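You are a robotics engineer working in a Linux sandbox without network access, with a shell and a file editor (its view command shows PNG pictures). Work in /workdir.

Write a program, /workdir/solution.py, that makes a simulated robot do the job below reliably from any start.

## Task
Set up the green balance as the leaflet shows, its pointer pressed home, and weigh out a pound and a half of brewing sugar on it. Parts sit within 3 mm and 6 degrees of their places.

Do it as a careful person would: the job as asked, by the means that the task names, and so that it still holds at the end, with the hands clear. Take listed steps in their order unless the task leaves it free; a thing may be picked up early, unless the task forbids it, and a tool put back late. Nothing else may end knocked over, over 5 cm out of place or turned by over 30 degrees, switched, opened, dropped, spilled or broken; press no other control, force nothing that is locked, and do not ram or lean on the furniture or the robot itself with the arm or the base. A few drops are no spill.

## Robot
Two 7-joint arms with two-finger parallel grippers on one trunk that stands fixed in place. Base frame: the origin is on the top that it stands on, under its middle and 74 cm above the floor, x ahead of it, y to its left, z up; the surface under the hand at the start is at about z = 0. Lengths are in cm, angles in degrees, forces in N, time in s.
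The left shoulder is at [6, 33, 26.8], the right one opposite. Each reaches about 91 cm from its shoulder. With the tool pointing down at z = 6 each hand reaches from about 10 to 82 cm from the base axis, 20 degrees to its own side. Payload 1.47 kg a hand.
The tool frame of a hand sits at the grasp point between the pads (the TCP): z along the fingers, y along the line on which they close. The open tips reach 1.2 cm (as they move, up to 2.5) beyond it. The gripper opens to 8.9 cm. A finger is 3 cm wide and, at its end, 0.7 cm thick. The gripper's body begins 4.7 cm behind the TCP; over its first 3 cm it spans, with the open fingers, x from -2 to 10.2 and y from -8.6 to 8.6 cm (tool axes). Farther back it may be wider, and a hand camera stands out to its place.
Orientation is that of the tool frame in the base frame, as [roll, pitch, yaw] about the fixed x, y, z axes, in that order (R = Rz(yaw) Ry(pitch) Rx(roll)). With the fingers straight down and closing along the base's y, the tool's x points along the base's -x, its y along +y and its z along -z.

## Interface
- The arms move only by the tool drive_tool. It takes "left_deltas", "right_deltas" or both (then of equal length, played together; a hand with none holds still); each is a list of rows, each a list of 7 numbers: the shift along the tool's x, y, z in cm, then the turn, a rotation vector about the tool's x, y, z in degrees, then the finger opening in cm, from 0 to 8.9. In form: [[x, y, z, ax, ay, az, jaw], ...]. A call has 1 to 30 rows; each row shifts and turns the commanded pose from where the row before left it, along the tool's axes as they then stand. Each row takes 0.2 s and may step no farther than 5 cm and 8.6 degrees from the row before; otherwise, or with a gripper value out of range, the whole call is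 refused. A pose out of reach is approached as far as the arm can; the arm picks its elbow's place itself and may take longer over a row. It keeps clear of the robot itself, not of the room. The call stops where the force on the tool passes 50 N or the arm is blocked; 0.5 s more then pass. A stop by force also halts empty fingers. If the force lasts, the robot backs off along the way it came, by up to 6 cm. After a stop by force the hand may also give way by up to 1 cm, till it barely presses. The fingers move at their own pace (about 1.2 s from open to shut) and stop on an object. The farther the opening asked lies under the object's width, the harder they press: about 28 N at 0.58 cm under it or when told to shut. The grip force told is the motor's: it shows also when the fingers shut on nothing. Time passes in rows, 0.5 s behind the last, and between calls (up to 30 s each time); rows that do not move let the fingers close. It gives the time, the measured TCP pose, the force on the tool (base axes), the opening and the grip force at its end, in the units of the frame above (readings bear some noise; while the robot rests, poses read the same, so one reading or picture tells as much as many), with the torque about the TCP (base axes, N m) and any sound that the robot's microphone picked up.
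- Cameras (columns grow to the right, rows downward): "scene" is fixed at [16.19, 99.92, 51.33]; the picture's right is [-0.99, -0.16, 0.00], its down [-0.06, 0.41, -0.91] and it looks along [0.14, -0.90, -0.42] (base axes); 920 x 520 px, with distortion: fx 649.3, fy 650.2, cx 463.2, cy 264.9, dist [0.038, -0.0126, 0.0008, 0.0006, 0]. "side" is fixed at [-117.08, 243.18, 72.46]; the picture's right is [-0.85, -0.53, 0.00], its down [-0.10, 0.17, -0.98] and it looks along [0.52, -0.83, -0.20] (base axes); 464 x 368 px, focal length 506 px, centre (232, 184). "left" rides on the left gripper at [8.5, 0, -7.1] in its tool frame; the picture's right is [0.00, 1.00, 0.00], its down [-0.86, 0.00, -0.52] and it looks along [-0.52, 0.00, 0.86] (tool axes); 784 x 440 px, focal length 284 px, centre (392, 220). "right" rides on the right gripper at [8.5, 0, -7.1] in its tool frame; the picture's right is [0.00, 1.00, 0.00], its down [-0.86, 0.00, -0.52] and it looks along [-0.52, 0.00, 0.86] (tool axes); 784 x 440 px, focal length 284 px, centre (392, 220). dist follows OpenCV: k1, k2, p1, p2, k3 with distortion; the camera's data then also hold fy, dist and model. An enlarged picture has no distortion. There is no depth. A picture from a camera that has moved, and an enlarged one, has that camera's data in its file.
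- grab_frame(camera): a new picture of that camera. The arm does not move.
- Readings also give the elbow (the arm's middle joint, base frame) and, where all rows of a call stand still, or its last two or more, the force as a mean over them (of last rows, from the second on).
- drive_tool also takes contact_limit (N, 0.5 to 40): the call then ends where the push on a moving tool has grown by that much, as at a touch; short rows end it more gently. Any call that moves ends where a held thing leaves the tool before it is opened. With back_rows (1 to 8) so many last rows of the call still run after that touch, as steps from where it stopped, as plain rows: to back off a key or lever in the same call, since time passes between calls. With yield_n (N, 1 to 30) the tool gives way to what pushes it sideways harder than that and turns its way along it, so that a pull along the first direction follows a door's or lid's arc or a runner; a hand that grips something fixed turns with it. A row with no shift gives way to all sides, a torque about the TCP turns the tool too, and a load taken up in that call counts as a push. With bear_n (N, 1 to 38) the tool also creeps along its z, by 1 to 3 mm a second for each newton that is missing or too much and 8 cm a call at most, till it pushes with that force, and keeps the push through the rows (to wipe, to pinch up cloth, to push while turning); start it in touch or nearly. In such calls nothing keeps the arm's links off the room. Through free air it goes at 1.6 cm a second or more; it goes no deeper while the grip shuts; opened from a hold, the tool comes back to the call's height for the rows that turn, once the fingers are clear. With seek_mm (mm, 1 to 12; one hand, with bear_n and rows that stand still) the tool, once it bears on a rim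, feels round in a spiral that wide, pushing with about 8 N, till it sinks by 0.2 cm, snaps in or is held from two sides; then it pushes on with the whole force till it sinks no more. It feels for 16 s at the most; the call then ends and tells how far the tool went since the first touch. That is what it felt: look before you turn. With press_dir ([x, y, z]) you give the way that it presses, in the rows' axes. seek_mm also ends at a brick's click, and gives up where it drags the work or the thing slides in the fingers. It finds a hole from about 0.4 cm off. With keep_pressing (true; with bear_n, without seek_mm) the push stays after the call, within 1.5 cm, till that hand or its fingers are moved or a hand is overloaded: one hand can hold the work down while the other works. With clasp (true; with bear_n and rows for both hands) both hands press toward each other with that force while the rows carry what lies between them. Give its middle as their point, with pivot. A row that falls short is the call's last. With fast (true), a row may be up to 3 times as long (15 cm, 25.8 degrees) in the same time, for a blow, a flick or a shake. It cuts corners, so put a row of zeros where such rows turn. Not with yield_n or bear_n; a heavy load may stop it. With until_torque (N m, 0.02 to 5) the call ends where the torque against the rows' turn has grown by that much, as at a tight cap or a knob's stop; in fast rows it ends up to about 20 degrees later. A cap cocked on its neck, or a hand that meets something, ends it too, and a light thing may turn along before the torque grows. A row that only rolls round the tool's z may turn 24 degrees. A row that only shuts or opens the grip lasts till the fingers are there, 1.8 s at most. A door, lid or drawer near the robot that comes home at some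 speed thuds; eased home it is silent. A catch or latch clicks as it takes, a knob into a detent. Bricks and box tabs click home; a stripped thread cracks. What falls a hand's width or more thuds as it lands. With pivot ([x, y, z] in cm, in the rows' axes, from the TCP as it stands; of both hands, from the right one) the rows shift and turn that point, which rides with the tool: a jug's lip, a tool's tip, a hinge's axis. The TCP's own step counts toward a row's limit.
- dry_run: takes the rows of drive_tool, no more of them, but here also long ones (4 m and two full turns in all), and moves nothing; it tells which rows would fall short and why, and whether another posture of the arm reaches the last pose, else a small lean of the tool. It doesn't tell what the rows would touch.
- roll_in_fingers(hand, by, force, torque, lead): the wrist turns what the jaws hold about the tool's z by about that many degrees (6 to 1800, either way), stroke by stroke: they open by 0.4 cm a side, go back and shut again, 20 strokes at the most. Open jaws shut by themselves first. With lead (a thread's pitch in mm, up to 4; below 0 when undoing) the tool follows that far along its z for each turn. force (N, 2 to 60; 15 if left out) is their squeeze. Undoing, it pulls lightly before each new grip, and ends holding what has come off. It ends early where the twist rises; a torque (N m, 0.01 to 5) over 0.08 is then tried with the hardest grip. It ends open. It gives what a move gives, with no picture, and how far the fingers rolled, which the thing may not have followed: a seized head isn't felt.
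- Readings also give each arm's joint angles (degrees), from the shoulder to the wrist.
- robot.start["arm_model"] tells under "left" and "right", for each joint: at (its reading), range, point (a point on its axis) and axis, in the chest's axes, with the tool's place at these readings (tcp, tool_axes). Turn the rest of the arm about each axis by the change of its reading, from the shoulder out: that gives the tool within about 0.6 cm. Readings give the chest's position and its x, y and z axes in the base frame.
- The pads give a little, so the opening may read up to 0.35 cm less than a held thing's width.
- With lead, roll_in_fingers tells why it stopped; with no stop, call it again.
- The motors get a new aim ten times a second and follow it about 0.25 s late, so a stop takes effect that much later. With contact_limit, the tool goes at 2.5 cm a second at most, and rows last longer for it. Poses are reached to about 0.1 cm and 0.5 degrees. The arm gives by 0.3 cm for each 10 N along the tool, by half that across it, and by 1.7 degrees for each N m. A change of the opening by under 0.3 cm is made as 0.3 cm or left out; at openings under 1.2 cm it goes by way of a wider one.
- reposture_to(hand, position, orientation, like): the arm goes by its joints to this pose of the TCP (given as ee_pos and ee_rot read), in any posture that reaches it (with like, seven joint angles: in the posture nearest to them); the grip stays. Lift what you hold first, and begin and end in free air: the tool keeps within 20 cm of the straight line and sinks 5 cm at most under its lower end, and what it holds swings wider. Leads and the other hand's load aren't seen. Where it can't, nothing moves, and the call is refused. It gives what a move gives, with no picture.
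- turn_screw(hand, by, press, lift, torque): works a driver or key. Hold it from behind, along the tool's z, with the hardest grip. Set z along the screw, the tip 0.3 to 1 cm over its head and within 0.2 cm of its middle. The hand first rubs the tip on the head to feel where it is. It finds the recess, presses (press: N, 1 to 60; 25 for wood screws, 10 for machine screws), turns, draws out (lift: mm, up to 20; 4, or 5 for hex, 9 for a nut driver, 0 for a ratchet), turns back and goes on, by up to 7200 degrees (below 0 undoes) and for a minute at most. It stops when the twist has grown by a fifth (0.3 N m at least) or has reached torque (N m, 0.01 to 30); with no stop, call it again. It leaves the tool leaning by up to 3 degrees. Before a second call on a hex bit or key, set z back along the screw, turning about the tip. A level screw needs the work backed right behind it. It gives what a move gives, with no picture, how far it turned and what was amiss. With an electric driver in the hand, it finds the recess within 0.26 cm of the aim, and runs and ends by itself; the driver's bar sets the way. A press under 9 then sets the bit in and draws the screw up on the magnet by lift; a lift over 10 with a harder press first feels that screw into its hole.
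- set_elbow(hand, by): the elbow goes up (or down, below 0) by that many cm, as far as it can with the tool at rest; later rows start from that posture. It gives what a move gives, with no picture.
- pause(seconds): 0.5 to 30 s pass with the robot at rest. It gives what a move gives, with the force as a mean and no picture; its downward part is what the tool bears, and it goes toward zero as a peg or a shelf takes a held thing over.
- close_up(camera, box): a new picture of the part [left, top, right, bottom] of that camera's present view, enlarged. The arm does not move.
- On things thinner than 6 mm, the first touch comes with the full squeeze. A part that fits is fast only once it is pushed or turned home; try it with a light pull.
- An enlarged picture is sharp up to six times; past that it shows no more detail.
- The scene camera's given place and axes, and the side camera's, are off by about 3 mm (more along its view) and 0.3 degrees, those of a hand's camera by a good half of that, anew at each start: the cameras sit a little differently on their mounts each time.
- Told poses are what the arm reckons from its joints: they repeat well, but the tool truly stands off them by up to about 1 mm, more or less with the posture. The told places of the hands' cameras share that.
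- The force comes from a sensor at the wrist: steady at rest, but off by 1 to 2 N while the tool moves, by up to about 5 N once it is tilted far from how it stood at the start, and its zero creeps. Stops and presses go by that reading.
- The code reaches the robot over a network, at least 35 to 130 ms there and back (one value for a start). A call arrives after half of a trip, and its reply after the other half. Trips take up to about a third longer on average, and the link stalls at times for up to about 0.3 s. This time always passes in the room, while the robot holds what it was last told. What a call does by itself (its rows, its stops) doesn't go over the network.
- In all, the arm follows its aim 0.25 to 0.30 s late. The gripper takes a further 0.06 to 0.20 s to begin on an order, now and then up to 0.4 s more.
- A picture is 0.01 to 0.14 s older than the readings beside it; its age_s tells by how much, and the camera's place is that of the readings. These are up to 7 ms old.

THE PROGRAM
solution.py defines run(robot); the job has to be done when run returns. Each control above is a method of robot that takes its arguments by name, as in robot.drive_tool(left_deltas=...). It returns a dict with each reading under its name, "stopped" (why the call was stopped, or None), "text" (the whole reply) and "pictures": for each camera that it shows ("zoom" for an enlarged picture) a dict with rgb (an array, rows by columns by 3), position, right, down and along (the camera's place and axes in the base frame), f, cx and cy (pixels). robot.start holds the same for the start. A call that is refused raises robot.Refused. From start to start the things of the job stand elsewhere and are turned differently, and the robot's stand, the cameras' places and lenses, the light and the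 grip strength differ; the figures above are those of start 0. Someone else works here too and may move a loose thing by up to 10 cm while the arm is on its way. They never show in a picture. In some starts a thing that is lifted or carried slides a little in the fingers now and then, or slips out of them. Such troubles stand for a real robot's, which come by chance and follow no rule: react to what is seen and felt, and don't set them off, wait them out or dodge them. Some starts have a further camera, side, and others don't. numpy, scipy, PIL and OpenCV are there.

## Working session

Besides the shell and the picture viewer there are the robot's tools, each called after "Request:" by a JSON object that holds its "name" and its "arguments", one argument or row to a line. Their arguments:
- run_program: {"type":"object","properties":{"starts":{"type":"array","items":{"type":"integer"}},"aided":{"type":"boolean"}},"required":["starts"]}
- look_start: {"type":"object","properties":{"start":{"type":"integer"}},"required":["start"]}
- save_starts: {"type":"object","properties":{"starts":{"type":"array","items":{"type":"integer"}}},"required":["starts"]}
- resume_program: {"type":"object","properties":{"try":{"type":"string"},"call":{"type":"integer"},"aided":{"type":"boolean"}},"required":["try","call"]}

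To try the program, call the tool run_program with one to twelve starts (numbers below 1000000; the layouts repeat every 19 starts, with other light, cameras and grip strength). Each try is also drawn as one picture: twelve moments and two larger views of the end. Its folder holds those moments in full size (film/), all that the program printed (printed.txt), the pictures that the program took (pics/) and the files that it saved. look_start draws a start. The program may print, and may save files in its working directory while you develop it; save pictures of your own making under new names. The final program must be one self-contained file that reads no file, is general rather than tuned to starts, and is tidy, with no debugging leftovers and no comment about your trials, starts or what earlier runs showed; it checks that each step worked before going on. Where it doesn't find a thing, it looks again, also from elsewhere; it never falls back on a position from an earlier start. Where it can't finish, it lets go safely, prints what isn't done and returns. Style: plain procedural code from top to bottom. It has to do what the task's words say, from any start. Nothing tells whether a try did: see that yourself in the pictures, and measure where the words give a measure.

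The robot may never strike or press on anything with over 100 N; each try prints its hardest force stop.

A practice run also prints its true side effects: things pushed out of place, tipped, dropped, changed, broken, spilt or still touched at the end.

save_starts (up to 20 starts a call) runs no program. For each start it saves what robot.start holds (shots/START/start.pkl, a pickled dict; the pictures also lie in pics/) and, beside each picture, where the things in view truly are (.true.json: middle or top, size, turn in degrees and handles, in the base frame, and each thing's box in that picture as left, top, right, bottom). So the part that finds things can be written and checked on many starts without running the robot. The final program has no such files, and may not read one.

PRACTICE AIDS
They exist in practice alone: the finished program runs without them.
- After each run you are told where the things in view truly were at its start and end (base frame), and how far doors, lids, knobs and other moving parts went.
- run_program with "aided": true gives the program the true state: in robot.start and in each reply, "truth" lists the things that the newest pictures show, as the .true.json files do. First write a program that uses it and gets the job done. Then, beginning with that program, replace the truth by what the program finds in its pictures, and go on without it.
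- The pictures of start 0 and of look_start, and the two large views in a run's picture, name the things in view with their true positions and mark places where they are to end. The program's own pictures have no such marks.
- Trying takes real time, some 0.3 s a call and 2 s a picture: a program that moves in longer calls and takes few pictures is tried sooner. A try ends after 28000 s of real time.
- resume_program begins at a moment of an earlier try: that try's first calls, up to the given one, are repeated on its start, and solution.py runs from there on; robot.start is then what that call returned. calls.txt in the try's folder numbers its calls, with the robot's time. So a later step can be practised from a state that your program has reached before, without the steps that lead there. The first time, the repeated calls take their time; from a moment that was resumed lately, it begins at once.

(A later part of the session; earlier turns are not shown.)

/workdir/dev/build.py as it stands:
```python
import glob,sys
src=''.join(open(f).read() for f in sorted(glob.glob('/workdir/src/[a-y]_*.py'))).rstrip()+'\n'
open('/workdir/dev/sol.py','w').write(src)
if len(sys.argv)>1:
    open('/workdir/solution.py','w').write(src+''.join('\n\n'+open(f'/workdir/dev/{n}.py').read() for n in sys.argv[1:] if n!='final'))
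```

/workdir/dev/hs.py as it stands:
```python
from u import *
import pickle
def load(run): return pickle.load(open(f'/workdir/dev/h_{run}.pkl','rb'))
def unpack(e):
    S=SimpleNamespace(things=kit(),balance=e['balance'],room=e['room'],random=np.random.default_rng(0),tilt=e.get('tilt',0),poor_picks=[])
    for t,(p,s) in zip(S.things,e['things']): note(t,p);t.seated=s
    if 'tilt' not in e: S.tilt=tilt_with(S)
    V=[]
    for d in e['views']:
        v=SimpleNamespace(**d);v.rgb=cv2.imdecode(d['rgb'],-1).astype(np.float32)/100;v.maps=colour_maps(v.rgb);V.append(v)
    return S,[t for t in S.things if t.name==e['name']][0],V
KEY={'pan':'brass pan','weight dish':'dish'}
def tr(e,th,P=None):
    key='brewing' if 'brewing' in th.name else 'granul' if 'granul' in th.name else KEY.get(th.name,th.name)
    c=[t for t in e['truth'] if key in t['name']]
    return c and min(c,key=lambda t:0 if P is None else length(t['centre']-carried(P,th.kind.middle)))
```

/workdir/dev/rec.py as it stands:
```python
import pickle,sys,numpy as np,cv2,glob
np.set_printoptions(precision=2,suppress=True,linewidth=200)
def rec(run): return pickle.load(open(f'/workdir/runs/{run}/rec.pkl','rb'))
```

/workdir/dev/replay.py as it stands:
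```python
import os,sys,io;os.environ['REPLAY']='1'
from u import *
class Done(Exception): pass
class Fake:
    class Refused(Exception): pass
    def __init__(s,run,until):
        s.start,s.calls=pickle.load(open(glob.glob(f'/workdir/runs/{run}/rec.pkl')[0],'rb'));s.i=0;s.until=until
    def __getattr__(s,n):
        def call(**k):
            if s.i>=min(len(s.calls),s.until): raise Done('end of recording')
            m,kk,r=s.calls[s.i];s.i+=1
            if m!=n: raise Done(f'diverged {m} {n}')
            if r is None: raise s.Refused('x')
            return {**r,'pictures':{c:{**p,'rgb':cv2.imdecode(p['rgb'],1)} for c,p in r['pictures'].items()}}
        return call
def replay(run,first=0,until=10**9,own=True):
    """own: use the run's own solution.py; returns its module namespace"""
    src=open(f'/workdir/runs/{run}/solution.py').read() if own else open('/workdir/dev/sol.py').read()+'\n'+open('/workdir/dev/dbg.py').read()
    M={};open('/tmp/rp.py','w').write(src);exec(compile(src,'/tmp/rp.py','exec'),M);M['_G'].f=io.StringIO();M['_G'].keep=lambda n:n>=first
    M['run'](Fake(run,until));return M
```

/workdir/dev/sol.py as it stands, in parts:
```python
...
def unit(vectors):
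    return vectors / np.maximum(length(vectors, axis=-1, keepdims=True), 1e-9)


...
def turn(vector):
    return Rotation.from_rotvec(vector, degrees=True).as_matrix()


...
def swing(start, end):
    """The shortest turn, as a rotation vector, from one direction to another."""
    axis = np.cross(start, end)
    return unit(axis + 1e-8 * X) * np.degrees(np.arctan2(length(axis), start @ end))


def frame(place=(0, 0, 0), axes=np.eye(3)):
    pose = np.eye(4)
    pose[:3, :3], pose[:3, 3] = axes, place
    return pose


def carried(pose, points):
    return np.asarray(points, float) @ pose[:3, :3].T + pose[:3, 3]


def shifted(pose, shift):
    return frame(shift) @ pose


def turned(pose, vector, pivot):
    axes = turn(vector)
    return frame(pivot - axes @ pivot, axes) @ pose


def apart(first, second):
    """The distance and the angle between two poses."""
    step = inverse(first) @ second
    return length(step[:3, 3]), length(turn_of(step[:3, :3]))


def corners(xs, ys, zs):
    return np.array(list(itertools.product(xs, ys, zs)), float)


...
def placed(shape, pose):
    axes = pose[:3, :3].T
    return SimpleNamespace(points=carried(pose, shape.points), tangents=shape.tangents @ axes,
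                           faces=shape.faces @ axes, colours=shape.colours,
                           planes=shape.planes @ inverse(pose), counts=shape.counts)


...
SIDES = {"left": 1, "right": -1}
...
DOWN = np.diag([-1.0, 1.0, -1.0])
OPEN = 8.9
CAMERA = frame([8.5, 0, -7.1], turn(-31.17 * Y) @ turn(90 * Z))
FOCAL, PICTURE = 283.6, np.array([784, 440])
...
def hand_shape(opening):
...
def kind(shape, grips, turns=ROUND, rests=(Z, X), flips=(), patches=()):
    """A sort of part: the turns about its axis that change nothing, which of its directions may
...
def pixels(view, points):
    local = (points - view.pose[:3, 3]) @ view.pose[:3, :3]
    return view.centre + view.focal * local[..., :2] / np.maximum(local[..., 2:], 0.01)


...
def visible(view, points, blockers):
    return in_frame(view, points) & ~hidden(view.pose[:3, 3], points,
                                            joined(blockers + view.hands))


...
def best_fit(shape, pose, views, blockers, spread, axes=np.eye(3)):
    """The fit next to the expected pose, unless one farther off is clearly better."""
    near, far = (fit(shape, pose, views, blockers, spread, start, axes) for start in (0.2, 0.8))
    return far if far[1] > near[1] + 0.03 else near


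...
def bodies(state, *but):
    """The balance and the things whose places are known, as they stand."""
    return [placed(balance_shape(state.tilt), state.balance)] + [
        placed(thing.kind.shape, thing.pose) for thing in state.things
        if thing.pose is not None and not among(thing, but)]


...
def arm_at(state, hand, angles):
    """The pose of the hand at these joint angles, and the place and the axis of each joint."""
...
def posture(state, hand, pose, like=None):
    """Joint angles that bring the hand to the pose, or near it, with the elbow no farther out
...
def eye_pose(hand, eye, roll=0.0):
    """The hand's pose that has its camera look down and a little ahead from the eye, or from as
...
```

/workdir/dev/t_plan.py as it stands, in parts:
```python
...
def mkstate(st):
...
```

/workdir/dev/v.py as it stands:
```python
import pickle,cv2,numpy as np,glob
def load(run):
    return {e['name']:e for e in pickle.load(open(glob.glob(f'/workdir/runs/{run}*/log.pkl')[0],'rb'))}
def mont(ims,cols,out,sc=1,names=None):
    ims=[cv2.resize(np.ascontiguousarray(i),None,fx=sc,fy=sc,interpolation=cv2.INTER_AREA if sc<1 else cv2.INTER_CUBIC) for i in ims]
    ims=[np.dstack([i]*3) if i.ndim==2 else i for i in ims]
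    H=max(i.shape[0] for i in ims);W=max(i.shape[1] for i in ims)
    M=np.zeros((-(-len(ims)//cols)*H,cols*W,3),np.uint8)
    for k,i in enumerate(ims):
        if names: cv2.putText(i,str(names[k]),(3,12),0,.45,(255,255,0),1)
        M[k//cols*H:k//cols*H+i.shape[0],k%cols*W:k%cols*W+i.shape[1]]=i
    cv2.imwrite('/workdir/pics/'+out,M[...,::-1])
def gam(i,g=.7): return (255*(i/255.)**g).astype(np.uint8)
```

```bash
cd /workdir/dev; cat pics.py; cat u.py | head -40; cat > r1.py <<'EOF'
from rec import *
ims=[]
for run,idx in (('016_start85',(269,270)),('016_start91',(242,243))):
    s,c=rec(run)
    ims.append(np.hstack([cv2.imdecode(list(c[i-1][2]['pictures'].values())[0]['rgb'],1)[:,:,::-1] for i in idx]))
cv2.imwrite('/workdir/pics/m1.png',cv2.resize(np.vstack(ims),None,fx=.7,fy=.7,interpolation=cv2.INTER_AREA))
EOF
python r1.py
```

```text
# usage: pics.py run first last [cols] [scale] : montage of the pictures taken by those calls
from rec import *
from v import mont,gam
s,c=rec(sys.argv[1]);a,b=int(sys.argv[2]),int(sys.argv[3])
L=[(i+1,gam(cv2.imdecode(p['rgb'],1),.8)) for i,(n,k,r) in enumerate(c) if a<=i+1<=b and r for p in r['pictures'].values()]
mont([l[1] for l in L],int((sys.argv+[2])[4]),'m1.png',float((sys.argv+[.7,.7])[5]),[l[0] for l in L])
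import sys,os,json,time;sys.path.insert(0,'/workdir/dev')
os.system('python /workdir/dev/build.py')
from v import *
import sol
from sol import *
np.set_printoptions(precision=2,suppress=True,linewidth=170)
STS=(19,21,22,24,26,29,31,33,34,35,36,37)
def toolof(r,h): return frame(r[h+'_ee_pos'],Rotation.from_euler('xyz',r[h+'_ee_rot'],degrees=True).as_matrix())
def mkview(e,white,mount=np.eye(4)):
    v=view_of(e['pic'],white,mount);v.hands=[placed(hand_shape(round(e['read'][h+'_width'],1)),toolof(e['read'],h)) for h in SIDES if h+'_width' in e['read']];return v
def trueB(d): return np.array([t for e in d.values() for t in e['truth'] if t['name']=='balance beam'][0]['centre'])*[1,1,0]
def whiteof(e,B):
    v=view_of(e['pic'],np.ones(3),np.eye(4));g=B+corners(np.arange(-10,20),np.arange(-38,38),[.9]);c=sampled(v,v.rgb,g[in_frame(v,g)])+1;return np.median(c/c[:,1:2],0)
def draw(v,shapes,im=None,col=(255,0,255),blockers=[],up=1):
    if im is None: im=cv2.resize(gam(np.clip(v.rgb,0,255),.8),None,fx=up,fy=up,interpolation=cv2.INTER_CUBIC)
    for sh in shapes:
        rays=sh.points-v.pose[:3,3];f=np.einsum('nfk,nk->nf',sh.faces,rays)<0
        k=(f[:,0]!=f[:,1])|(f.all(1)&(sh.faces.prod(1).sum(1)<.5));k[k]=~hidden(v.pose[:3,3],sh.points[k],joined([sh]+blockers));k&=in_frame(v,sh.points)
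        for a,b in zip(pixels(v,sh.points[k]-sh.tangents[k]*.2),pixels(v,sh.points[k]+sh.tangents[k]*.2)):
            cv2.line(im,tuple((((a+.5)*up-.5)*16).astype(int)),tuple((((b+.5)*up-.5)*16).astype(int)),col,1,cv2.LINE_AA,4)
    return im
NAMES=[('granulated',pack_kind('blue',9.6))]+[('brewing',pack_kind('orange',11.8))]*3+[('brass pan',pan_kind()),('dish',dish_kind()),('one-pound',weight_kind(2.9,2.5)),('half-pound weight',weight_kind(2.3,2)),('quarter',weight_kind(1.8,1.7)),('pointer',pointer_kind()),('plate',plate_kind())]
def truepose(t,k):
    R=turn(Z*(t['yaw']+(90 if k.size[0]!=k.size[1] and abs(k.size[0]-k.size[1])>1 else 0)))
    return frame(t['centre']-R@k.middle,R)
def crop(v,P,r,n=260):
    c=pixels(v,np.array(P,float));px=((P-v.pose[:3,3])@v.pose[:3,2])/v.focal;k=n/2/(r/px)
    M=np.array([[k,0,n/2-k*c[0]],[0,k,n/2-k*c[1]]]);w=SimpleNamespace(**vars(v));w.rgb=cv2.warpAffine(v.rgb,M,(n,n),flags=cv2.INTER_CUBIC);w.focal=v.focal*k;w.centre=v.centre*k+M[:,2];return w
def shot(v,body,bl,r,n=260,scale=.2):
    w=crop(v,body.points.mean(0),r,n);im=draw(w,[body],blockers=bl+v.hands);l=probes(v,body,bl,scale)
    for i,j in zip(*np.nonzero(l.strengths>.5)):
        p=pixels(w,l.points[i]+l.normals[i]*l.offsets[j]);cv2.circle(im,tuple((p*16).astype(int)),16,(0,255,0) if l.strengths[i,j]>2 else (0,160,255),-1,cv2.LINE_AA,4)
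    return im
```

View /workdir/pics/m1.png

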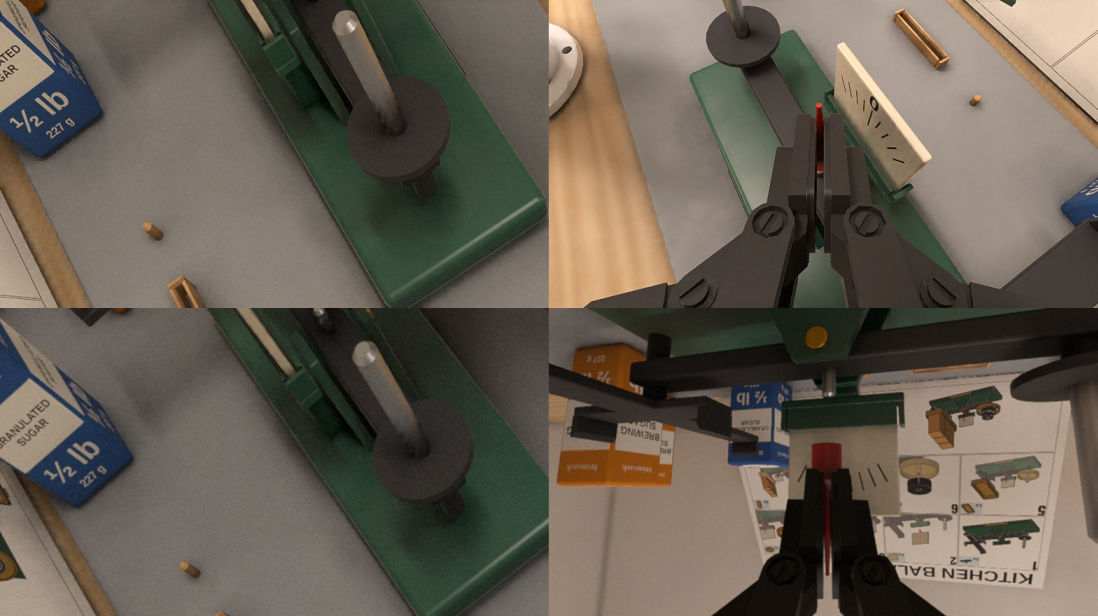

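```bash
cd /workdir; for s in 81 84; do echo "--- $s"; grep -E "cal |plate|hold|pick|FAILED|FELL|REFUSED|lower" runs/016_start$s/log.txt | grep -v "None$" | cut -c1-190 | sed -n '1,2p;4,12p;15,16p;26,40p' | grep -v pointer | head -22; done
```

```text
--- 81
[42] cal right [ 0.03 -0.06 -0.19] [ 0.04 -0.08  0.07] skew [ 0.11 -0.1   0.  ] yaw -0.02 0.58
[73] cal left [ 0.12 -0.18 -0.07] [-0.25  0.05  0.06] skew [ 0.16 -0.09 -0.  ] yaw -0.05 0.52
[82]  search scale plate [45.55  7.38  3.79] tilt 1 yaw -0 sup [0.   0.82] err [ 0.05 -0.12 -0.01] true tilt 0 yaw -90.0 1s
[84]  plan scale plate 0s left cost 0.0 w 0.4 open 2.6 pick [45.58  7.41  6.16] lean 1@50 cam -90 place [33.35 -0.08 13.68] lean 0@98 cam -90 goal [33.35 -0.08  8.4 ] in [0. 0. 4.] up [0. 0.
[96]  pick True 0.81 [0.03 0.01 0.  ] w 0.41 25.8
[102]  hold 0.46 0.50 0.74 0.74 shift [0.22 0.03 0.21] [-0.   2.1  0.9] err [ 0.1  -0.29  0.83] true tilt 1 yaw -90.0
[104]  lower short 1.50 of 1.20 F [0.3, 0.2, 0.5] off [ 0.   -0.05]
[107]  lower short 1.50 of 1.20 F [0.0, -0.3, 0.4] off [-0.03 -0.  ]
[110]  lower short 1.50 of 1.20 F [-0.1, 0.4, 0.9] off [ 0.02 -0.  ]
[113]  lower short 1.50 of 1.20 F [0.3, 0.2, 0.4] off [0.03 0.01]
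[116]  lower short 1.50 of 1.20 F [0.7, -0.3, 0.6] off [ 0.11 -0.04]
[125]  hold 0.49 0.51 0.77 0.79 shift [-0.02 -0.06  0.14] [ 0.4 -0.6  1. ] err [ 0.13 -0.26  0.63] true tilt 4 yaw -89.0
[128]  lower short 1.67 of 1.20 F [0.5, -0.3, 0.3] off [ 0.05 -0.08]
[188]  search scale plate [45.58  7.39  3.88] tilt 1 yaw 180 sup [0.   0.84] err [ 0.08 -0.11  0.08] true tilt 0 yaw -90.0 2s
[196]  search scale plate [45.57  7.38  3.77] tilt 1 yaw 179 sup [0.   0.86] err [ 0.07 -0.12 -0.03] true tilt 0 yaw -90.0 1s
[205]  search scale plate [45.55  7.37  3.8 ] tilt 1 yaw 179 sup [0.   0.84] err [ 0.05 -0.13 -0.  ] true tilt 0 yaw -90.0 1s
[207]  plan scale plate 0s left cost 0.1 w 0.4 open 2.6 pick [45.59  7.4   6.17] lean 1@37 cam 89 place [33.35 -0.08 13.68] lean 0@-87 cam 90 goal [33.35 -0.08  8.4 ] in [0. 0. 4.] up [0. 0.
[220]  pick True 0.88 [0.02 0.06 0.  ] w 0.41 25.9
[226]  hold 0.59 0.53 0.86 0.86 shift [ 0.01 -0.03 -0.11] [-0.1 -1.   0.2] err [ 0.09 -0.08  0.06] true tilt 1 yaw -90.0
[229]  lower short 0.15 of 1.20 F [0.4, -0.3, 0.3] off [0.06 0.01]
[243] == scale plate True tries 2 t=387
[272]  pick False 0.77 [0.01 0.05 0.  ] w 2.69 0.2
--- 84
[39] cal right [ 0.21 -0.04  0.23] [-0.09 -0.07 -0.26] skew [-0.02 -0.04 -0.  ] yaw 0.12 0.51
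[70] cal left [ 0.11 -0.02 -0.22] [ 0.2  -0.01 -0.23] skew [0.02 0.01 0.  ] yaw 0.10 0.52
[78]  search scale plate [45.57  2.57  3.81] tilt 1 yaw -0 sup [0.   0.88] err [0.07 0.07 0.01] true tilt 0 yaw -90.0 2s
[80]  plan scale plate 0s left cost 0.0 w 0.4 open 2.6 pick [45.58  2.59  6.18] lean 1@61 cam -90 place [33.36 -4.95 13.68] lean 0@-90 cam -90 goal [33.36 -4.95  8.4 ] in [0. 0. 4.] up [0. 0
[92]  pick True 0.84 [-0.06 -0.    0.  ] w 0.41 25.3
[98]  hold 0.51 0.51 0.74 0.74 shift [ 0.31 -0.01  0.14] [ 0.1  3.3 -0. ] err [ 0.05 -0.28  1.17] true tilt 0 yaw -90.0
[100]  lower short 1.50 of 1.20 F [-0.2, -0.1, 0.7] off [ 0.07 -0.03]
[103]  lower short 1.50 of 1.20 F [-0.6, 0.1, 0.5] off [-0.08 -0.06]
[106]  lower short 1.50 of 1.20 F [0.0, 0.1, 0.6] off [ 0.03 -0.03]
[109]  lower short 1.50 of 1.20 F [0.0, 0.2, 0.8] off [ 0.03 -0.04]
[112]  lower short 1.50 of 1.20 F [0.3, 0.4, 0.8] off [ 0.13 -0.04]
[121]  hold 0.53 0.50 0.74 0.74 shift [-0.01  0.02  0.05] [-0.2  0.2 -0. ] err [ 0.03 -0.36  1.03] true tilt 4 yaw -90.0
[123]  lower short 1.50 of 1.20 F [0.0, -0.1, 0.8] off [ 0.02 -0.06]
[175]  search scale plate [45.59  2.58  3.84] tilt 1 yaw -0 sup [0.   0.87] err [0.09 0.08 0.04] true tilt 0 yaw -90.0 2s
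[183]  search scale plate [45.57  2.56  3.84] tilt 1 yaw -0 sup [0.   0.87] err [0.07 0.06 0.04] true tilt 0 yaw -90.0 2s
[191]  search scale plate [45.57  2.56  3.79] tilt 1 yaw -0 sup [0.   0.88] err [ 0.07  0.06 -0.01] true tilt 0 yaw -90.0 1s
[193]  plan scale plate 0s left cost 0.3 w 0.4 open 2.6 pick [45.57  2.6   6.17] lean 1@79 cam 90 place [33.36 -4.95 13.68] lean 0@-82 cam -90 goal [33.36 -4.95  8.4 ] in [0. 0. 4.] up [0. 0
[206]  pick True 0.87 [-0.01  0.    0.  ] w 0.41 25.7
[214]  hold 0.51 0.49 0.80 0.81 shift [ 0.   -0.01 -0.14] [ 0.2  1.2 -0. ] err [0.04 0.04 0.08] true tilt 1 yaw 90.0
[217]  lower short 0.15 of 1.20 F [-0.6, 0.8, 2.6] off [0.07 0.  ]
[230] == scale plate True tries 2 t=355
[259]  pick True 0.78 [-0.04 -0.01  0.  ] w 0.27 25.3
```

```bash
cd /workdir/dev; cat harvest.py; cat > hh.py <<'EOF'
# harvest measure_hold inputs: hh.py run until
from replay import *
import pickle
run,until=sys.argv[1],int(sys.argv[2])
src=open(f'/workdir/runs/{run}/solution.py').read();M={};exec(compile(src,'/tmp/rp.py','exec'),M);G=M['_G'];G.f=io.StringIO();G.keep=lambda n:False
out=[];mh=M['measure_hold'];bf=M['best_fit']
def pack(v): return {**{k:x for k,x in vars(v).items() if k!='maps'},'rgb':cv2.imencode('.png',np.clip(v.rgb*100,0,65535).astype(np.uint16))[1]}
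def hold(s,part,plan):
    def b(shape,pose,views,bl,sp,axes):
        out.append(dict(run=run,call=len(G.calls),name=part.name,balance=s.balance,room=s.room,tilt=s.tilt,things=[(t.pose,t.seated) for t in s.things],views=[pack(v) for v in views],expected=pose,hand=M['tool'](s,plan.hand),truth=G.truth));return bf(shape,pose,views,bl,sp,axes)
    M['best_fit']=b;r=mh(s,part,plan);M['best_fit']=bf;return r
M['measure_hold']=hold;M['run'](Fake(run,until));pickle.dump(out,open(f'h_h{run}.pkl','wb'));print(run,len(out))
EOF
(python hh.py 016_start81 480; python hh.py 016_start84 220;python hh.py 014_start72 110; python hh.py 016_start85 275 ) & (python hh.py 016_start89 900; python hh.py 016_start78 660;python hh.py 016_start91 250); wait; grep -E "hold|lower|==" ../runs/016_start89/log.txt | sed -n 4,36p | cut -c1-170
```

```text
# replays a run with its own code and stores the arguments of every search
import sys,copy
from replay import *
def harvest(run):
    src=open(f'/workdir/runs/{run}/solution.py').read()
    M={};exec(compile(src,'/tmp/rp.py','exec'),M);G=M['_G'];G.f=io.StringIO();G.keep=lambda n:False
    out=[];s0=M['search'];cache={}
    def pack(v):
        if id(v) not in cache: cache[id(v)]=(v,cv2.imencode('.png',np.clip(v.rgb*100,0,65535).astype(np.uint16)//25*25)[1])
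        return dict(pose=v.pose,told=v.told,focal=v.focal,centre=v.centre,hands=v.hands,rgb=cache[id(v)][1])
    def search(state,th,views,hints=()):
        e=dict(run=run,call=len(G.calls),name=th.name,balance=state.balance,room=state.room,**({'tilt':state.tilt} if hasattr(state,'tilt') else {}),things=[(t.pose,t.seated) for t in state.things],views=[pack(v) for v in views],hints=list(hints),truth=G.truth)
        r=s0(state,th,views,hints);e['res']=getattr(r,'pose',r);out.append(e);return r
    e0,v0,last=M['seat_error'],M['views_around'],[]
    def va(*a):
        last[:]=v0(*a);return list(last)
    def se(state,th):
        r=e0(state,th)
        seats.append(dict(run=run,call=len(G.calls),name=th.name,balance=state.balance,room=state.room,**({'tilt':state.tilt} if hasattr(state,'tilt') else {}),things=[(t.pose,t.seated) for t in state.things],views=[pack(v) for v in last],hints=[],truth=G.truth,res=th.pose,err=r));cache.clear();return r
    M['views_around']=va;M['seat_error']=se;seats=[]
    M['search']=search;M['run'](Fake(run,10**9));pickle.dump(out,open(f'/workdir/dev/h_{run}.pkl','wb'));pickle.dump(seats,open(f'/workdir/dev/h_s{run}.pkl','wb'));print(run,len(out),G.f.getvalue().split('\n')[-5][:100])
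if __name__=='__main__':
    for r in sys.argv[1:]: harvest(r)
CRASH
016_start81 5
The balance is set up and the sugar weighed out.
016_start89 12
CRASH
016_start84 3
CRASH
014_start72 1
The balance is set up and the sugar weighed out.
016_start78 10
Still running in the background as job /tmp/bash_jobs.1000/2a91b197aca6 (pid 6591).
```

```bash
cd /workdir/dev; cat > t_hold.py <<'EOF'
from hs import *
def slides(S,th,V,e):
    spread=np.array([0.3, 0.05, 0.3, 1, 6, 1]);A=e['hand'][:3,:3];down=A@(A[2]*[-1,0,-1])
    return [best_fit(th.kind.shape,shifted(e['expected'],s*down),V,bodies(S),spread,A) for s in (0,.6,1.2,1.8)]
if __name__=='__main__':
 for run in sys.argv[1:]:
  for e in load('h'+run):
    S,th,V=unpack(e);t=tr(e,th,e['expected']);off=(S.balance[:3,3]-np.round(S.balance[:3,3]*2/5-[.2,0,0])*2.5-[.5,0,0])
    shown=[visible(v,carried(e['expected'],th.kind.shape.points),bodies(S)).mean() for v in V]
    print(run[-2:],e['call'],th.name[:7],np.round(shown,1),' '.join('%.2f %s'%(s,(carried(P,th.kind.middle)-t['centre']-off).round(1) if t else '') for P,s in slides(S,th,V,e)))
EOF
sleep 60; python t_hold.py 016_start81 016_start84 014_start72 016_start85 016_start91 016_start89 016_start78 | cut -c1-150; tail -32 /tmp/bash_jobs.1000/2a91b197aca6/stdout | cut -c1-140
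```

```text
81 102 scale p [1.  0.7] 0.74 [ 0.  -0.2  0.8] 0.85 [ 0.1 -0.   0.1] 0.86 [ 0.1  0.1 -0. ] 0.84 [ 0.1  0.3 -0.7]
81 125 scale p [0.9 0.7] 0.77 [ 0.1 -0.2  0.6] 0.87 [0.1 0.1 0. ] 0.86 [ 0.1  0.1 -0.1] 0.69 [ 0.1 -0.2 -1.1]
81 226 scale p [1.  0.8] 0.86 [0.  0.  0.1] 0.85 [0. 0. 0.] 0.71 [ 0.  -0.4 -1. ] 0.59 [ 0.  -0.  -1.8]
81 365 pointer [0.4 0.4] 0.43 [-0.   0.   0.2] 0.43 [-0.   0.   0.1] 0.14 [ 0.1 -0.  -0.9] 0.13 [ 0.4 -0.2 -1.7]
81 449 weight  [0.8 0. ] 0.46 [0.1 0.1 0.1] 0.45 [0.1 0.2 0. ] 0.44 [ 0.1  0.2 -0. ] 0.43 [ 0.1  0.2 -0.1]
84 98 scale p [1.  0.5] 0.74 [-0.  -0.3  1.2] 0.78 [-0.  -0.2  0.6] 0.83 [-0.  -0.   0.1] 0.84 [-0.   0.1 -0.1]
84 121 scale p [0.9 0.5] 0.74 [-0.  -0.4  1. ] 0.77 [-0.  -0.4  0.4] 0.85 [-0. -0.  0.] 0.82 [-0.   0.  -0.1]
84 214 scale p [1.  0.5] 0.81 [-0.  -0.   0.1] 0.78 [-0.   0.1 -0.5] 0.73 [-0.   0.3 -1. ] 0.61 [ 0.  -0.1 -1.8]
72 101 scale p [1.  0.7] 0.82 [-0.  -0.2  0.4] 0.87 [-0.  -0.   0.1] 0.86 [-0.   0.1 -0. ] 0.79 [ 0.   0.2 -0.9]
import sys,copy
from replay import *
def harvest(run):
    src=open(f'/workdir/runs/{run}/solution.py').read()
    M={};exec(compile(src,'/tmp/rp.py','exec'),M);G=M['_G'];G.f=io.StringIO();G.keep=lambda n:False
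    out=[];s0=M['search'];cache={}
    def pack(v):
        if id(v) not in cache: cache[id(v)]=(v,cv2.imencode('.png',np.clip(v.rgb*100,0,65535).astype(np.uint16)//25*25)[1])
        return dict(pose=v.pose,told=v.told,focal=v.focal,centre=v.centre,hands=v.hands,rgb=cache[id(v)][1])
    def search(state,th,views,hints=()):
        e=dict(run=run,call=len(G.calls),name=th.name,balance=state.balance,room=state.room,**({'tilt':state.tilt} if hasattr(state,'tilt') 
        r=s0(state,th,views,hints);e['res']=getattr(r,'pose',r);out.append(e);return r
    e0,v0,last=M['seat_error'],M['views_around'],[]
    def va(*a):
        last[:]=v0(*a);return list(last)
    def se(state,th):
        r=e0(state,th)
        seats.append(dict(run=run,call=len(G.calls),name=th.name,balance=state.balance,room=state.room,**({'tilt':state.tilt} if hasattr(sta
    M['views_around']=va;M['seat_error']=se;seats=[]
    M['search']=search;M['run'](Fake(run,10**9));pickle.dump(out,open(f'/workdir/dev/h_{run}.pkl','wb'));pickle.dump(seats,open(f'/workdir/d
if __name__=='__main__':
    for r in sys.argv[1:]: harvest(r)
CRASH
016_start81 5
The balance is set up and the sugar weighed out.
016_start89 12
CRASH
016_start84 3
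CRASH
014_start72 1
The balance is set up and the sugar weighed out.
016_start78 10Traceback (most recent call last):
  File "/workdir/dev/t_hold.py", line 7, in <module>
    for e in load('h'+run):
             ~~~~^^^^^^^^^
  File "/workdir/dev/hs.py", line 3, in load
    def load(run): return pickle.load(open(f'/workdir/dev/h_{run}.pkl','rb'))
                                      ~~~~^^^^^^^^^^^^^^^^^^^^^^^^^^^^^^^^^^
FileNotFoundError: [Errno 2] No such file or directory: '/workdir/dev/h_h016_start85.pkl'
```

```bash
cd /workdir/dev; ps aux | grep hh.py | head -3; ls h_h*; grep -h real ../runs/016*/log.txt | tr '\n' ' '; cat > r1.py <<'EOF'
from t_plan import *
T={'ptr':(0,0,13),'spike':(0,10,18),'pan':(0,-10,13),'base':(0,0,3)}
def test(fn):
  for B in ((25.5,-5),(30.5,0),(25.5,10),(30.5,15)):
    S=mkstate(3);S.balance=frame([*B,0]);line=''
    for h in SIDES:
        P=fn(S,h);C=P@CAMERA;v=SimpleNamespace(pose=C,focal=FOCAL,centre=PICTURE/2,hands=[placed(hand_shape(OPEN),P)])
        q=posture(S,h,P);a=arm_at(S,h,q)
        line+='%s %s %s w%s e%.1f |'%(h[0],[pixels(v,carried(S.balance,t)).round().astype(int).tolist()+[int(10*visible(v,carried(S.balance,t+corners([-2,2],[-2,2],[-2,2])),[]).mean())] for t in list(T.values())[:3]],q.round().astype(int),(a.places[5]-S.balance[:3,3]).round(),apart(a.hand,P)[0])
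    print(B,line)
test(lookout)
def lo(S,h):
    side=SIDES[h];eye=carried(S.balance,[2,34*side,37]);P=eye_pose(h,eye)
    return turned(P,.6*swing((P@CAMERA)[:3,2],unit(carried(S.balance,12*Z)-eye)),eye)
test(lo)
EOF
python r1.py
```

```text
agent     6674  0.0  0.0   4320  2624 ?        S    12:40   0:00 grep hh.py
h_h014_start72.pkl
h_h016_start78.pkl
h_h016_start81.pkl
h_h016_start84.pkl
h_h016_start89.pkl
[657] real 1509 cpu 116 repostures 351 [676] real 1557 cpu 152 repostures 377 [625] real 1388 cpu 118 repostures 354 [974] real 1937 cpu 142 repostures 511 [635] real 1494 cpu 133 repostures 342 [567] real 1362 cpu 118 repostures 314 [772] real 1712 cpu 148 repostures 403 [1196] real 2336 cpu 274 repostures 752 [626] real 1377 cpu 106 repostures 350 [952] real 1917 cpu 218 repostures 608 [900] real 1891 cpu 171 repostures 493 [1220] real 2447 cpu 322 repostures 757 (25.5, -5) l [[200, 67, 10], [225, 71, 10], [142, 46, 10]] [   2  -24  -10  134   20   92 -170] w[ 8. 43. 51.] e0.0 |r [[530, -19, 1], [623, -126, 0], [475, 40, 8]] [ -29  -18   -5  131   19   98 -170] w[  6. -45.  50.] e0.0 |
(30.5, 0) l [[221, 23, 7], [245, 33, 8], [166, -14, 2]] [ -10  -12   -8  125   21   94 -170] w[ 7. 44. 51.] e0.0 |r [[563, 23, 7], [671, -54, 0], [500, 65, 10]] [ -10  -13   -8  125   21   94 -170] w[  7. -44.  51.] e0.0 |
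(25.5, 10) l [[291, -46, 0], [310, -24, 1], [253, -109, 0]] [ -42  -13   -2  127   18  100 -169] w[ 4. 46. 50.] e0.0 |r [[594, 112, 10], [706, 93, 10], [526, 122, 10]] [   9  -23   -4  133   21   89 -170] w[  9. -41.  52.] e0.1 |
(30.5, 15) l [[305, -54, 0], [323, -31, 1], [271, -120, 0]] [ -83   -4   37  116   20   99 -167] w[ 3. 45. 50.] e0.3 |r [[595, 131, 10], [705, 122, 10], [528, 134, 10]] [  23  -12   -9  122   22   86 -170] w[  9. -41.  52.] e0.0 |
(25.5, -5) l [[280, 153, 10], [299, 154, 10], [240, 142, 10]] [  11  -20  -18  133   26   98 -170] w[10. 43. 49.] e0.4 |r [[472, 106, 10], [530, 48, 10], [431, 144, 10]] [  -9  -13  -24  130   24  106 -170] w[  8. -47.  47.] e0.2 |
(30.5, 0) l [[292, 129, 10], [311, 134, 10], [255, 108, 10]] [   9   -8  -26  124   27  101 -170] w[ 9. 45. 48.] e0.3 |r [[492, 129, 10], [561, 88, 10], [443, 155, 10]] [   9   -8  -26  124   27  101 -170] w[  9. -45.  48.] e0.3 |
(25.5, 10) l [[332, 91, 10], [347, 104, 10], [307, 55, 10]] [ -36   -6   -8  126   23  110 -170] w[ 6. 48. 46.] e0.2 |r [[510, 178, 10], [587, 172, 10], [456, 181, 10]] [  21  -19  -14  131   26   94 -170] w[ 11. -41.  51.] e0.4 |
(30.5, 15) l [[340, 87, 10], [354, 101, 10], [318, 49, 10]] [  10    9  -58  112   28  114 -170] w[ 5. 47. 47.] e0.4 |r [[511, 189, 10], [588, 189, 10], [457, 187, 10]] [  52   -9  -37  120   26   90 -170] w[ 11. -41.  51.] e0.3 |
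```

```bash
cd /workdir/dev; python - <<'EOF'
s=open('r1.py').read();s=s[:s.index('test(lookout)')]+'''
for x,pitch in ((8,20),(8,10)):
  def lo(S,h):
    side=SIDES[h];eye=carried(S.balance,[x,34*side,36]);axes=turn(-30*side*X)@turn(180*Z)@turn(pitch*Y)@DOWN
    return frame(eye-axes@CAMERA[:3,3],axes)
  test(lo)
'''
open('r1.py','w').write(s)
EOF
python r1.py; python t_hold.py 016_start85 016_start91 016_start89 016_start78 | cut -c1-150;  grep -E "hold|lower|==" ../runs/016_start89/log.txt | sed -n 14,40p | cut -c1-150
```

```text
(25.5, -5) l [[527, 225, 10], [509, 245, 8], [569, 218, 10]] [  1 -79  -5 169  25  71   1] w[-13.  40.  45.] e0.0 |r [[257, 225, 10], [177, 224, 10], [312, 234, 10]] [-25 -66 -11 161  25  81 -28] w[-12. -37.  48.] e0.0 |
(30.5, 0) l [[527, 225, 10], [509, 245, 8], [569, 218, 10]] [ -1 -61 -12 162  23  63 -11] w[-13.  38.  46.] e0.0 |r [[257, 225, 10], [177, 224, 10], [312, 234, 10]] [ -1 -61 -12 162  23  63 -11] w[-13. -38.  46.] e0.0 |
(25.5, 10) l [[527, 225, 10], [509, 245, 8], [569, 218, 10]] [-39 -54  -9 156  28  85 -43] w[-11.  35.  49.] e0.0 |r [[257, 225, 10], [177, 224, 10], [312, 234, 10]] [  4 -78   7 169  36  67   5] w[-13. -40.  45.] e0.0 |
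(30.5, 15) l [[527, 225, 10], [509, 245, 8], [569, 218, 10]] [-40 -36  -7 146  31  79 -49] w[-11.  35.  49.] e0.0 |r [[257, 225, 10], [177, 224, 10], [312, 234, 10]] [  7 -59  17 162  44  52   4] w[-13. -40.  45.] e0.0 |
(25.5, -5) l [[528, 175, 10], [509, 195, 10], [572, 168, 10]] [  1 -70  -8 161  23  80  -2] w[-11.  41.  49.] e0.0 |r [[256, 175, 10], [174, 174, 10], [311, 185, 10]] [-30 -56  -8 153  24  91 -32] w[-10. -38.  51.] e0.0 |
(30.5, 0) l [[528, 175, 10], [509, 195, 10], [572, 168, 10]] [ -8 -53  -9 154  24  77 -16] w[-11.  39.  50.] e0.0 |r [[256, 175, 10], [174, 174, 10], [311, 185, 10]] [ -8 -53  -9 154  24  77 -16] w[-11. -39.  50.] e0.0 |
(25.5, 10) l [[528, 175, 10], [509, 195, 10], [572, 168, 10]] [-42 -47  -6 148  24  93 -45] w[-9. 37. 52.] e0.0 |r [[256, 175, 10], [174, 174, 10], [311, 185, 10]] [  3 -70   3 162  32  77   2] w[-11. -42.  48.] e0.0 |
(30.5, 15) l [[528, 175, 10], [509, 195, 10], [572, 168, 10]] [-43 -31  -4 138  25  88 -48] w[-8. 37. 52.] e0.0 |r [[256, 175, 10], [174, 174, 10], [311, 185, 10]] [  6 -54  11 156  39  64   3] w[-11. -42.  48.] e0.0 |
[457] == pointer True tries 4 t=692
[496]  hold 0.42 0.47 0.60 0.60 shift [-0.16 -0.03  0.05] [ 0.1  1.7 -0.1] err [-0.16 -0.87  0.03] true tilt 1 yaw -134.0
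[502]  lower short 4.29 of 5.10 F [0.4, 0.4, -1.6] off [0.06 0.  ]
[509]  lower short 4.32 of 5.10 F [0.4, 1.5, -1.1] off [-0.02  0.14]
[516]  lower short 4.28 of 5.10 F [0.5, 1.3, -1.7] off [0.1  0.16]
[523]  lower short 4.25 of 5.10 F [0.1, 1.5, -1.4] off [0.23 0.16]
[530]  lower short 3.52 of 5.10 F [1.6, -4.0, -2.3] off [ 0.1  -0.12]
[535]  lower short -0.10 of 5.10 F [1.4, -1.4, -2.2] off [ 0.02 -0.03]
[550] == weight dish True tries 1 t=840
[587]  hold 0.29 0.34 0.44 0.44 shift [ 0.03  0.   -0.04] [-0.1  0.7  0.1] err [ 0.13 -0.61  0.07] true tilt 0 yaw -90.0
[593]  lower short 0.03 of 2.00 F [0.2, -0.2, 0.2] off [0.2  0.05]
[607] == pan True tries 1 t=910
[644]  hold 0.15 0.31 0.84 0.84 shift [0.04 0.01 0.05] [ 0.1 -0.7  0. ] err [-0.14 -0.77  0.04] true tilt 0 yaw -121.0
[650]  lower short 0.67 of 6.10 F [0.4, -2.3, -4.4] off [ 0.02 -0.02]
[666] == one-pound weight True tries 1 t=996
[702]  hold 0.29 0.12 0.72 0.72 shift [ 0.    0.01 -0.07] [-0.1 -0.1 -0. ] err [-0.09 -0.73 -0.01] true tilt 1 yaw -89.0
[708]  lower short 1.74 of 2.90 F [-0.3, -2.5, -2.7] off [ 0.03 -0.02]
[712]  lower short 2.69 of 2.90 F [0.7, 0.8, -2.8] off [-0.04 -0.06]
[716]  lower short 2.76 of 2.90 F [0.4, 0.1, -2.3] off [ 0.01 -0.02]
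[720]  lower short 2.74 of 2.90 F [0.7, -0.5, -2.2] off [-0.01 -0.09]
[724]  lower short 0.07 of 2.90 F [1.8, 0.1, -2.6] off [ 0.04 -0.05]
[740] == half-pound weight True tries 1 t=1113
[776]  hold 0.36 0.06 0.68 0.68 shift [0.02 0.05 0.06] [-0.2 -0.3  0.2] err [-0.2  -0.66 -0.01] true tilt 0 yaw -180.0
[779]  lower short -0.03 of 2.60 F [0.0, -0.4, -0.5] off [-0.02  0.05]
[792] == first pack of brewing sugar True tries 1 t=1191
[820]  hold 0.36 0.30 0.72 0.72 shift [-0.01 -0.02  0.09] [ 0.  -0.2  0. ] err [-0.26 -0.63 -0.04] true tilt 0 yaw 180.0
[823]  lower short -0.02 of 2.60 F [-0.1, -0.2, -0.2] off [ 0.   -0.04]Traceback (most recent call last):
  File "/workdir/dev/t_hold.py", line 7, in <module>
    for e in load('h'+run):
             ~~~~^^^^^^^^^
  File "/workdir/dev/hs.py", line 3, in load
    def load(run): return pickle.load(open(f'/workdir/dev/h_{run}.pkl','rb'))
                                      ~~~~^^^^^^^^^^^^^^^^^^^^^^^^^^^^^^^^^^
FileNotFoundError: [Errno 2] No such file or directory: '/workdir/dev/h_h016_start85.pkl'
```

```bash
cd /workdir/dev; ps aux | grep hh.py | head -2 | cut -c1-100; pkill -f hh.py; timeout 100 python -X faulthandler -c "
import faulthandler,sys,runpy;faulthandler.dump_traceback_later(80,exit=True);sys.argv=['hh.py','016_start91','250'];runpy.run_path('hh.py')" 2>&1 | tail -22 | cut -c1-150
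```

```text
Timeout (0:01:20)!
Thread 0x00007fa79030f780 (most recent call first):
  File "/tmp/rp.py", line 145 in hidden
  File "/tmp/rp.py", line 411 in visible
  File "/tmp/rp.py", line 597 in coloured_points
  File "/tmp/rp.py", line 692 in search
  File "/tmp/rp.py", line 1800 in g
  File "/tmp/rp.py", line 1071 in find_missing
  File "/tmp/rp.py", line 1723 in do_job
  File "/tmp/rp.py", line 1829 in do_job
  File "/tmp/rp.py", line 1748 in run
  File "/tmp/rp.py", line 1833 in run
  File "hh.py", line 12 in <module>
  File "<frozen runpy>", line 88 in _run_code
  File "<frozen runpy>", line 98 in _run_module_code
  File "<frozen runpy>", line 294 in run_path
  File "<string>", line 2 in <module>
```

```bash
cd /workdir; top -bn1 | head -10 | tail -4; for s in 91 88 89; do grep -E "balance|search" runs/016_start$s/log.txt | head -13 | cut -c1-170 | awk '{if ($NF+0>9 || /balance/ || /None/) print}'; done; grep -E "search" runs/016_start88/log.txt | sed -n '12,60p' | awk '{print $1,$3,$4,$5,$6,$7,$8,$9,$10,$11,$12,$13,$14,$15,$16,$NF}' | cut -c1-110
```

```text
  PID USER      PR  NI    VIRT    RES    SHR S  %CPU  %MEM     TIME+ COMMAND
    1 root      10 -10   66952  14020   9956 S   0.0   0.3   1:57.08 process_a+
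    2 root      20   0       0      0      0 S   0.0   0.0   0:00.01 kthreadd
    3 root      20   0       0      0      0 S   0.0   0.0   0:00.00 pool_work+
[10] balance True [30.61  9.89  0.  ] 0.43 0.43 0.43 0.44 0.44 0.44 {'left': array([1.07, 1.  , 0.93]), 'right': array([1.09, 1.  , 0.94])}
[71]  search pan None sup [0. 0.]  12s
[71]  search second pack  [ 26.23 -22.72   6.8 ] tilt 0 yaw 14 sup [0.71 0.58]  10s
[71]  search third pack o [ 48.21 -19.18   6.8 ] tilt 0 yaw 104 sup [0.69 0.56]  10s
[98]  search pan [19.15 -3.17  3.84] tilt 68 yaw -10 sup [0.   0.41]  32s
[10] balance True [30.51 14.66  0.  ] 0.43 0.43 0.43 0.42 0.42 0.41 {'left': array([1.16, 1.  , 0.9 ]), 'right': array([1.08, 1.  , 0.92])}
[73]  search scale plate [45.57 22.17  3.83] tilt 1 yaw 180 sup [0.   0.69]  14s
[86]  search scale plate None sup [0. 0.] TRUE [([45.5, 22.5, 3.8], 0)] 3s
[10] balance True [30.35  9.4   0.  ] 0.40 0.40 0.41 0.42 0.42 0.42 {'left': array([1.15, 1.  , 0.94]), 'right': array([1.05, 1.  , 0.98])}
[81]  search scale plate None sup [0. 0.] TRUE [([45.5, 17.5, 3.8], 0)] 2s
[86] scale plate None sup [0. 0.] TRUE [([45.5, 22.5, 3.8], 0)] 3s   3s
[95] scale plate [30.53 58.07 0.2 ] tilt 90 yaw 90 sup [0.57 0.51] err 7s
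[113] scale plate [27.92 54.84 3.72] tilt 1 yaw -90 sup [0. 0.35] err [-17.58 6s
[130] scale plate [27.88 54.83 3.69] tilt 1 yaw -90 sup [0. 0.36] err [-17.62 7s
[161] scale plate [45.55 22.2 3.77] tilt 1 yaw 180 sup [0. 0.66] 11s  11s
[177] scale plate None sup [0. 0.] TRUE [([45.5, 22.5, 3.8], 0)] 1s   1s
[186] scale plate [30.61 58.24 0.2 ] tilt 90 yaw 90 sup [0.44 0.37] err 5s
[198] scale plate None sup [0. 0.] TRUE [([45.5, 22.5, 3.8], 0)] 5s   5s
[234] scale plate [45.54 22.26 3.77] tilt 1 yaw 180 sup [0.49 0.71] 14s  14s
[251] scale plate None sup [0. 0.] TRUE [([45.5, 22.5, 3.8], 0)] 3s   3s
[284] scale plate None sup [0. 0.] TRUE [([45.5, 22.5, 3.8], 0)] 5s   5s
[300] scale plate None sup [0. 0.] TRUE [([45.5, 22.5, 3.8], 0)] 6s   6s
[330] scale plate [45.53 22.2 3.67] tilt 1 yaw -0 sup [0. 0.69] 12s  12s
[347] scale plate [45.52 22.19 3.77] tilt 1 yaw -0 sup [0. 0.61] err [ 2s
[393] pointer [50.13 28.5 1.63] tilt 90 yaw -146 sup [0.88 0.65] err [ 0.13 0s
[470] weight dish [25.12 36.09 1.75] tilt 0 yaw 131 sup [0.99 0.73] err [ 0s
[500] weight dish [31.64 33.71 1.75] tilt 0 yaw 119 sup [1.03 0.77] err [ 2s
[509] weight dish [31.62 33.7 1.75] tilt 0 yaw 164 sup [1.06 0.79] err [ 0s
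[565] pan [21.97 -5.41 2.4 ] tilt 0 yaw -178 sup [0.86 0.66] err [ 0s
[629] one-pound we [27.5 49.21 2.15] tilt 0 yaw 19 sup [0.99 0.73] err [ 0s
[693] half-pound w [41.92 47.41 1.9 ] tilt 0 yaw 48 sup [0.98 0.73] err 0s
[755] first pack o [39.23 -3.18 6.8 ] tilt 0 yaw 81 sup [0.95 0.7 0s
[798] second pack [ 25.72 -19.19 6.8 ] tilt 0 yaw -76 sup [1.06 0.81] 0s
[845] third pack o [ 39.15 -34.74 2.55] tilt 90 yaw -105 sup [0.82 0.63] 0s
[895] third pack o [ 42.62 -35.41 5.9 ] tilt 0 yaw 135 sup [0.97 0s
```

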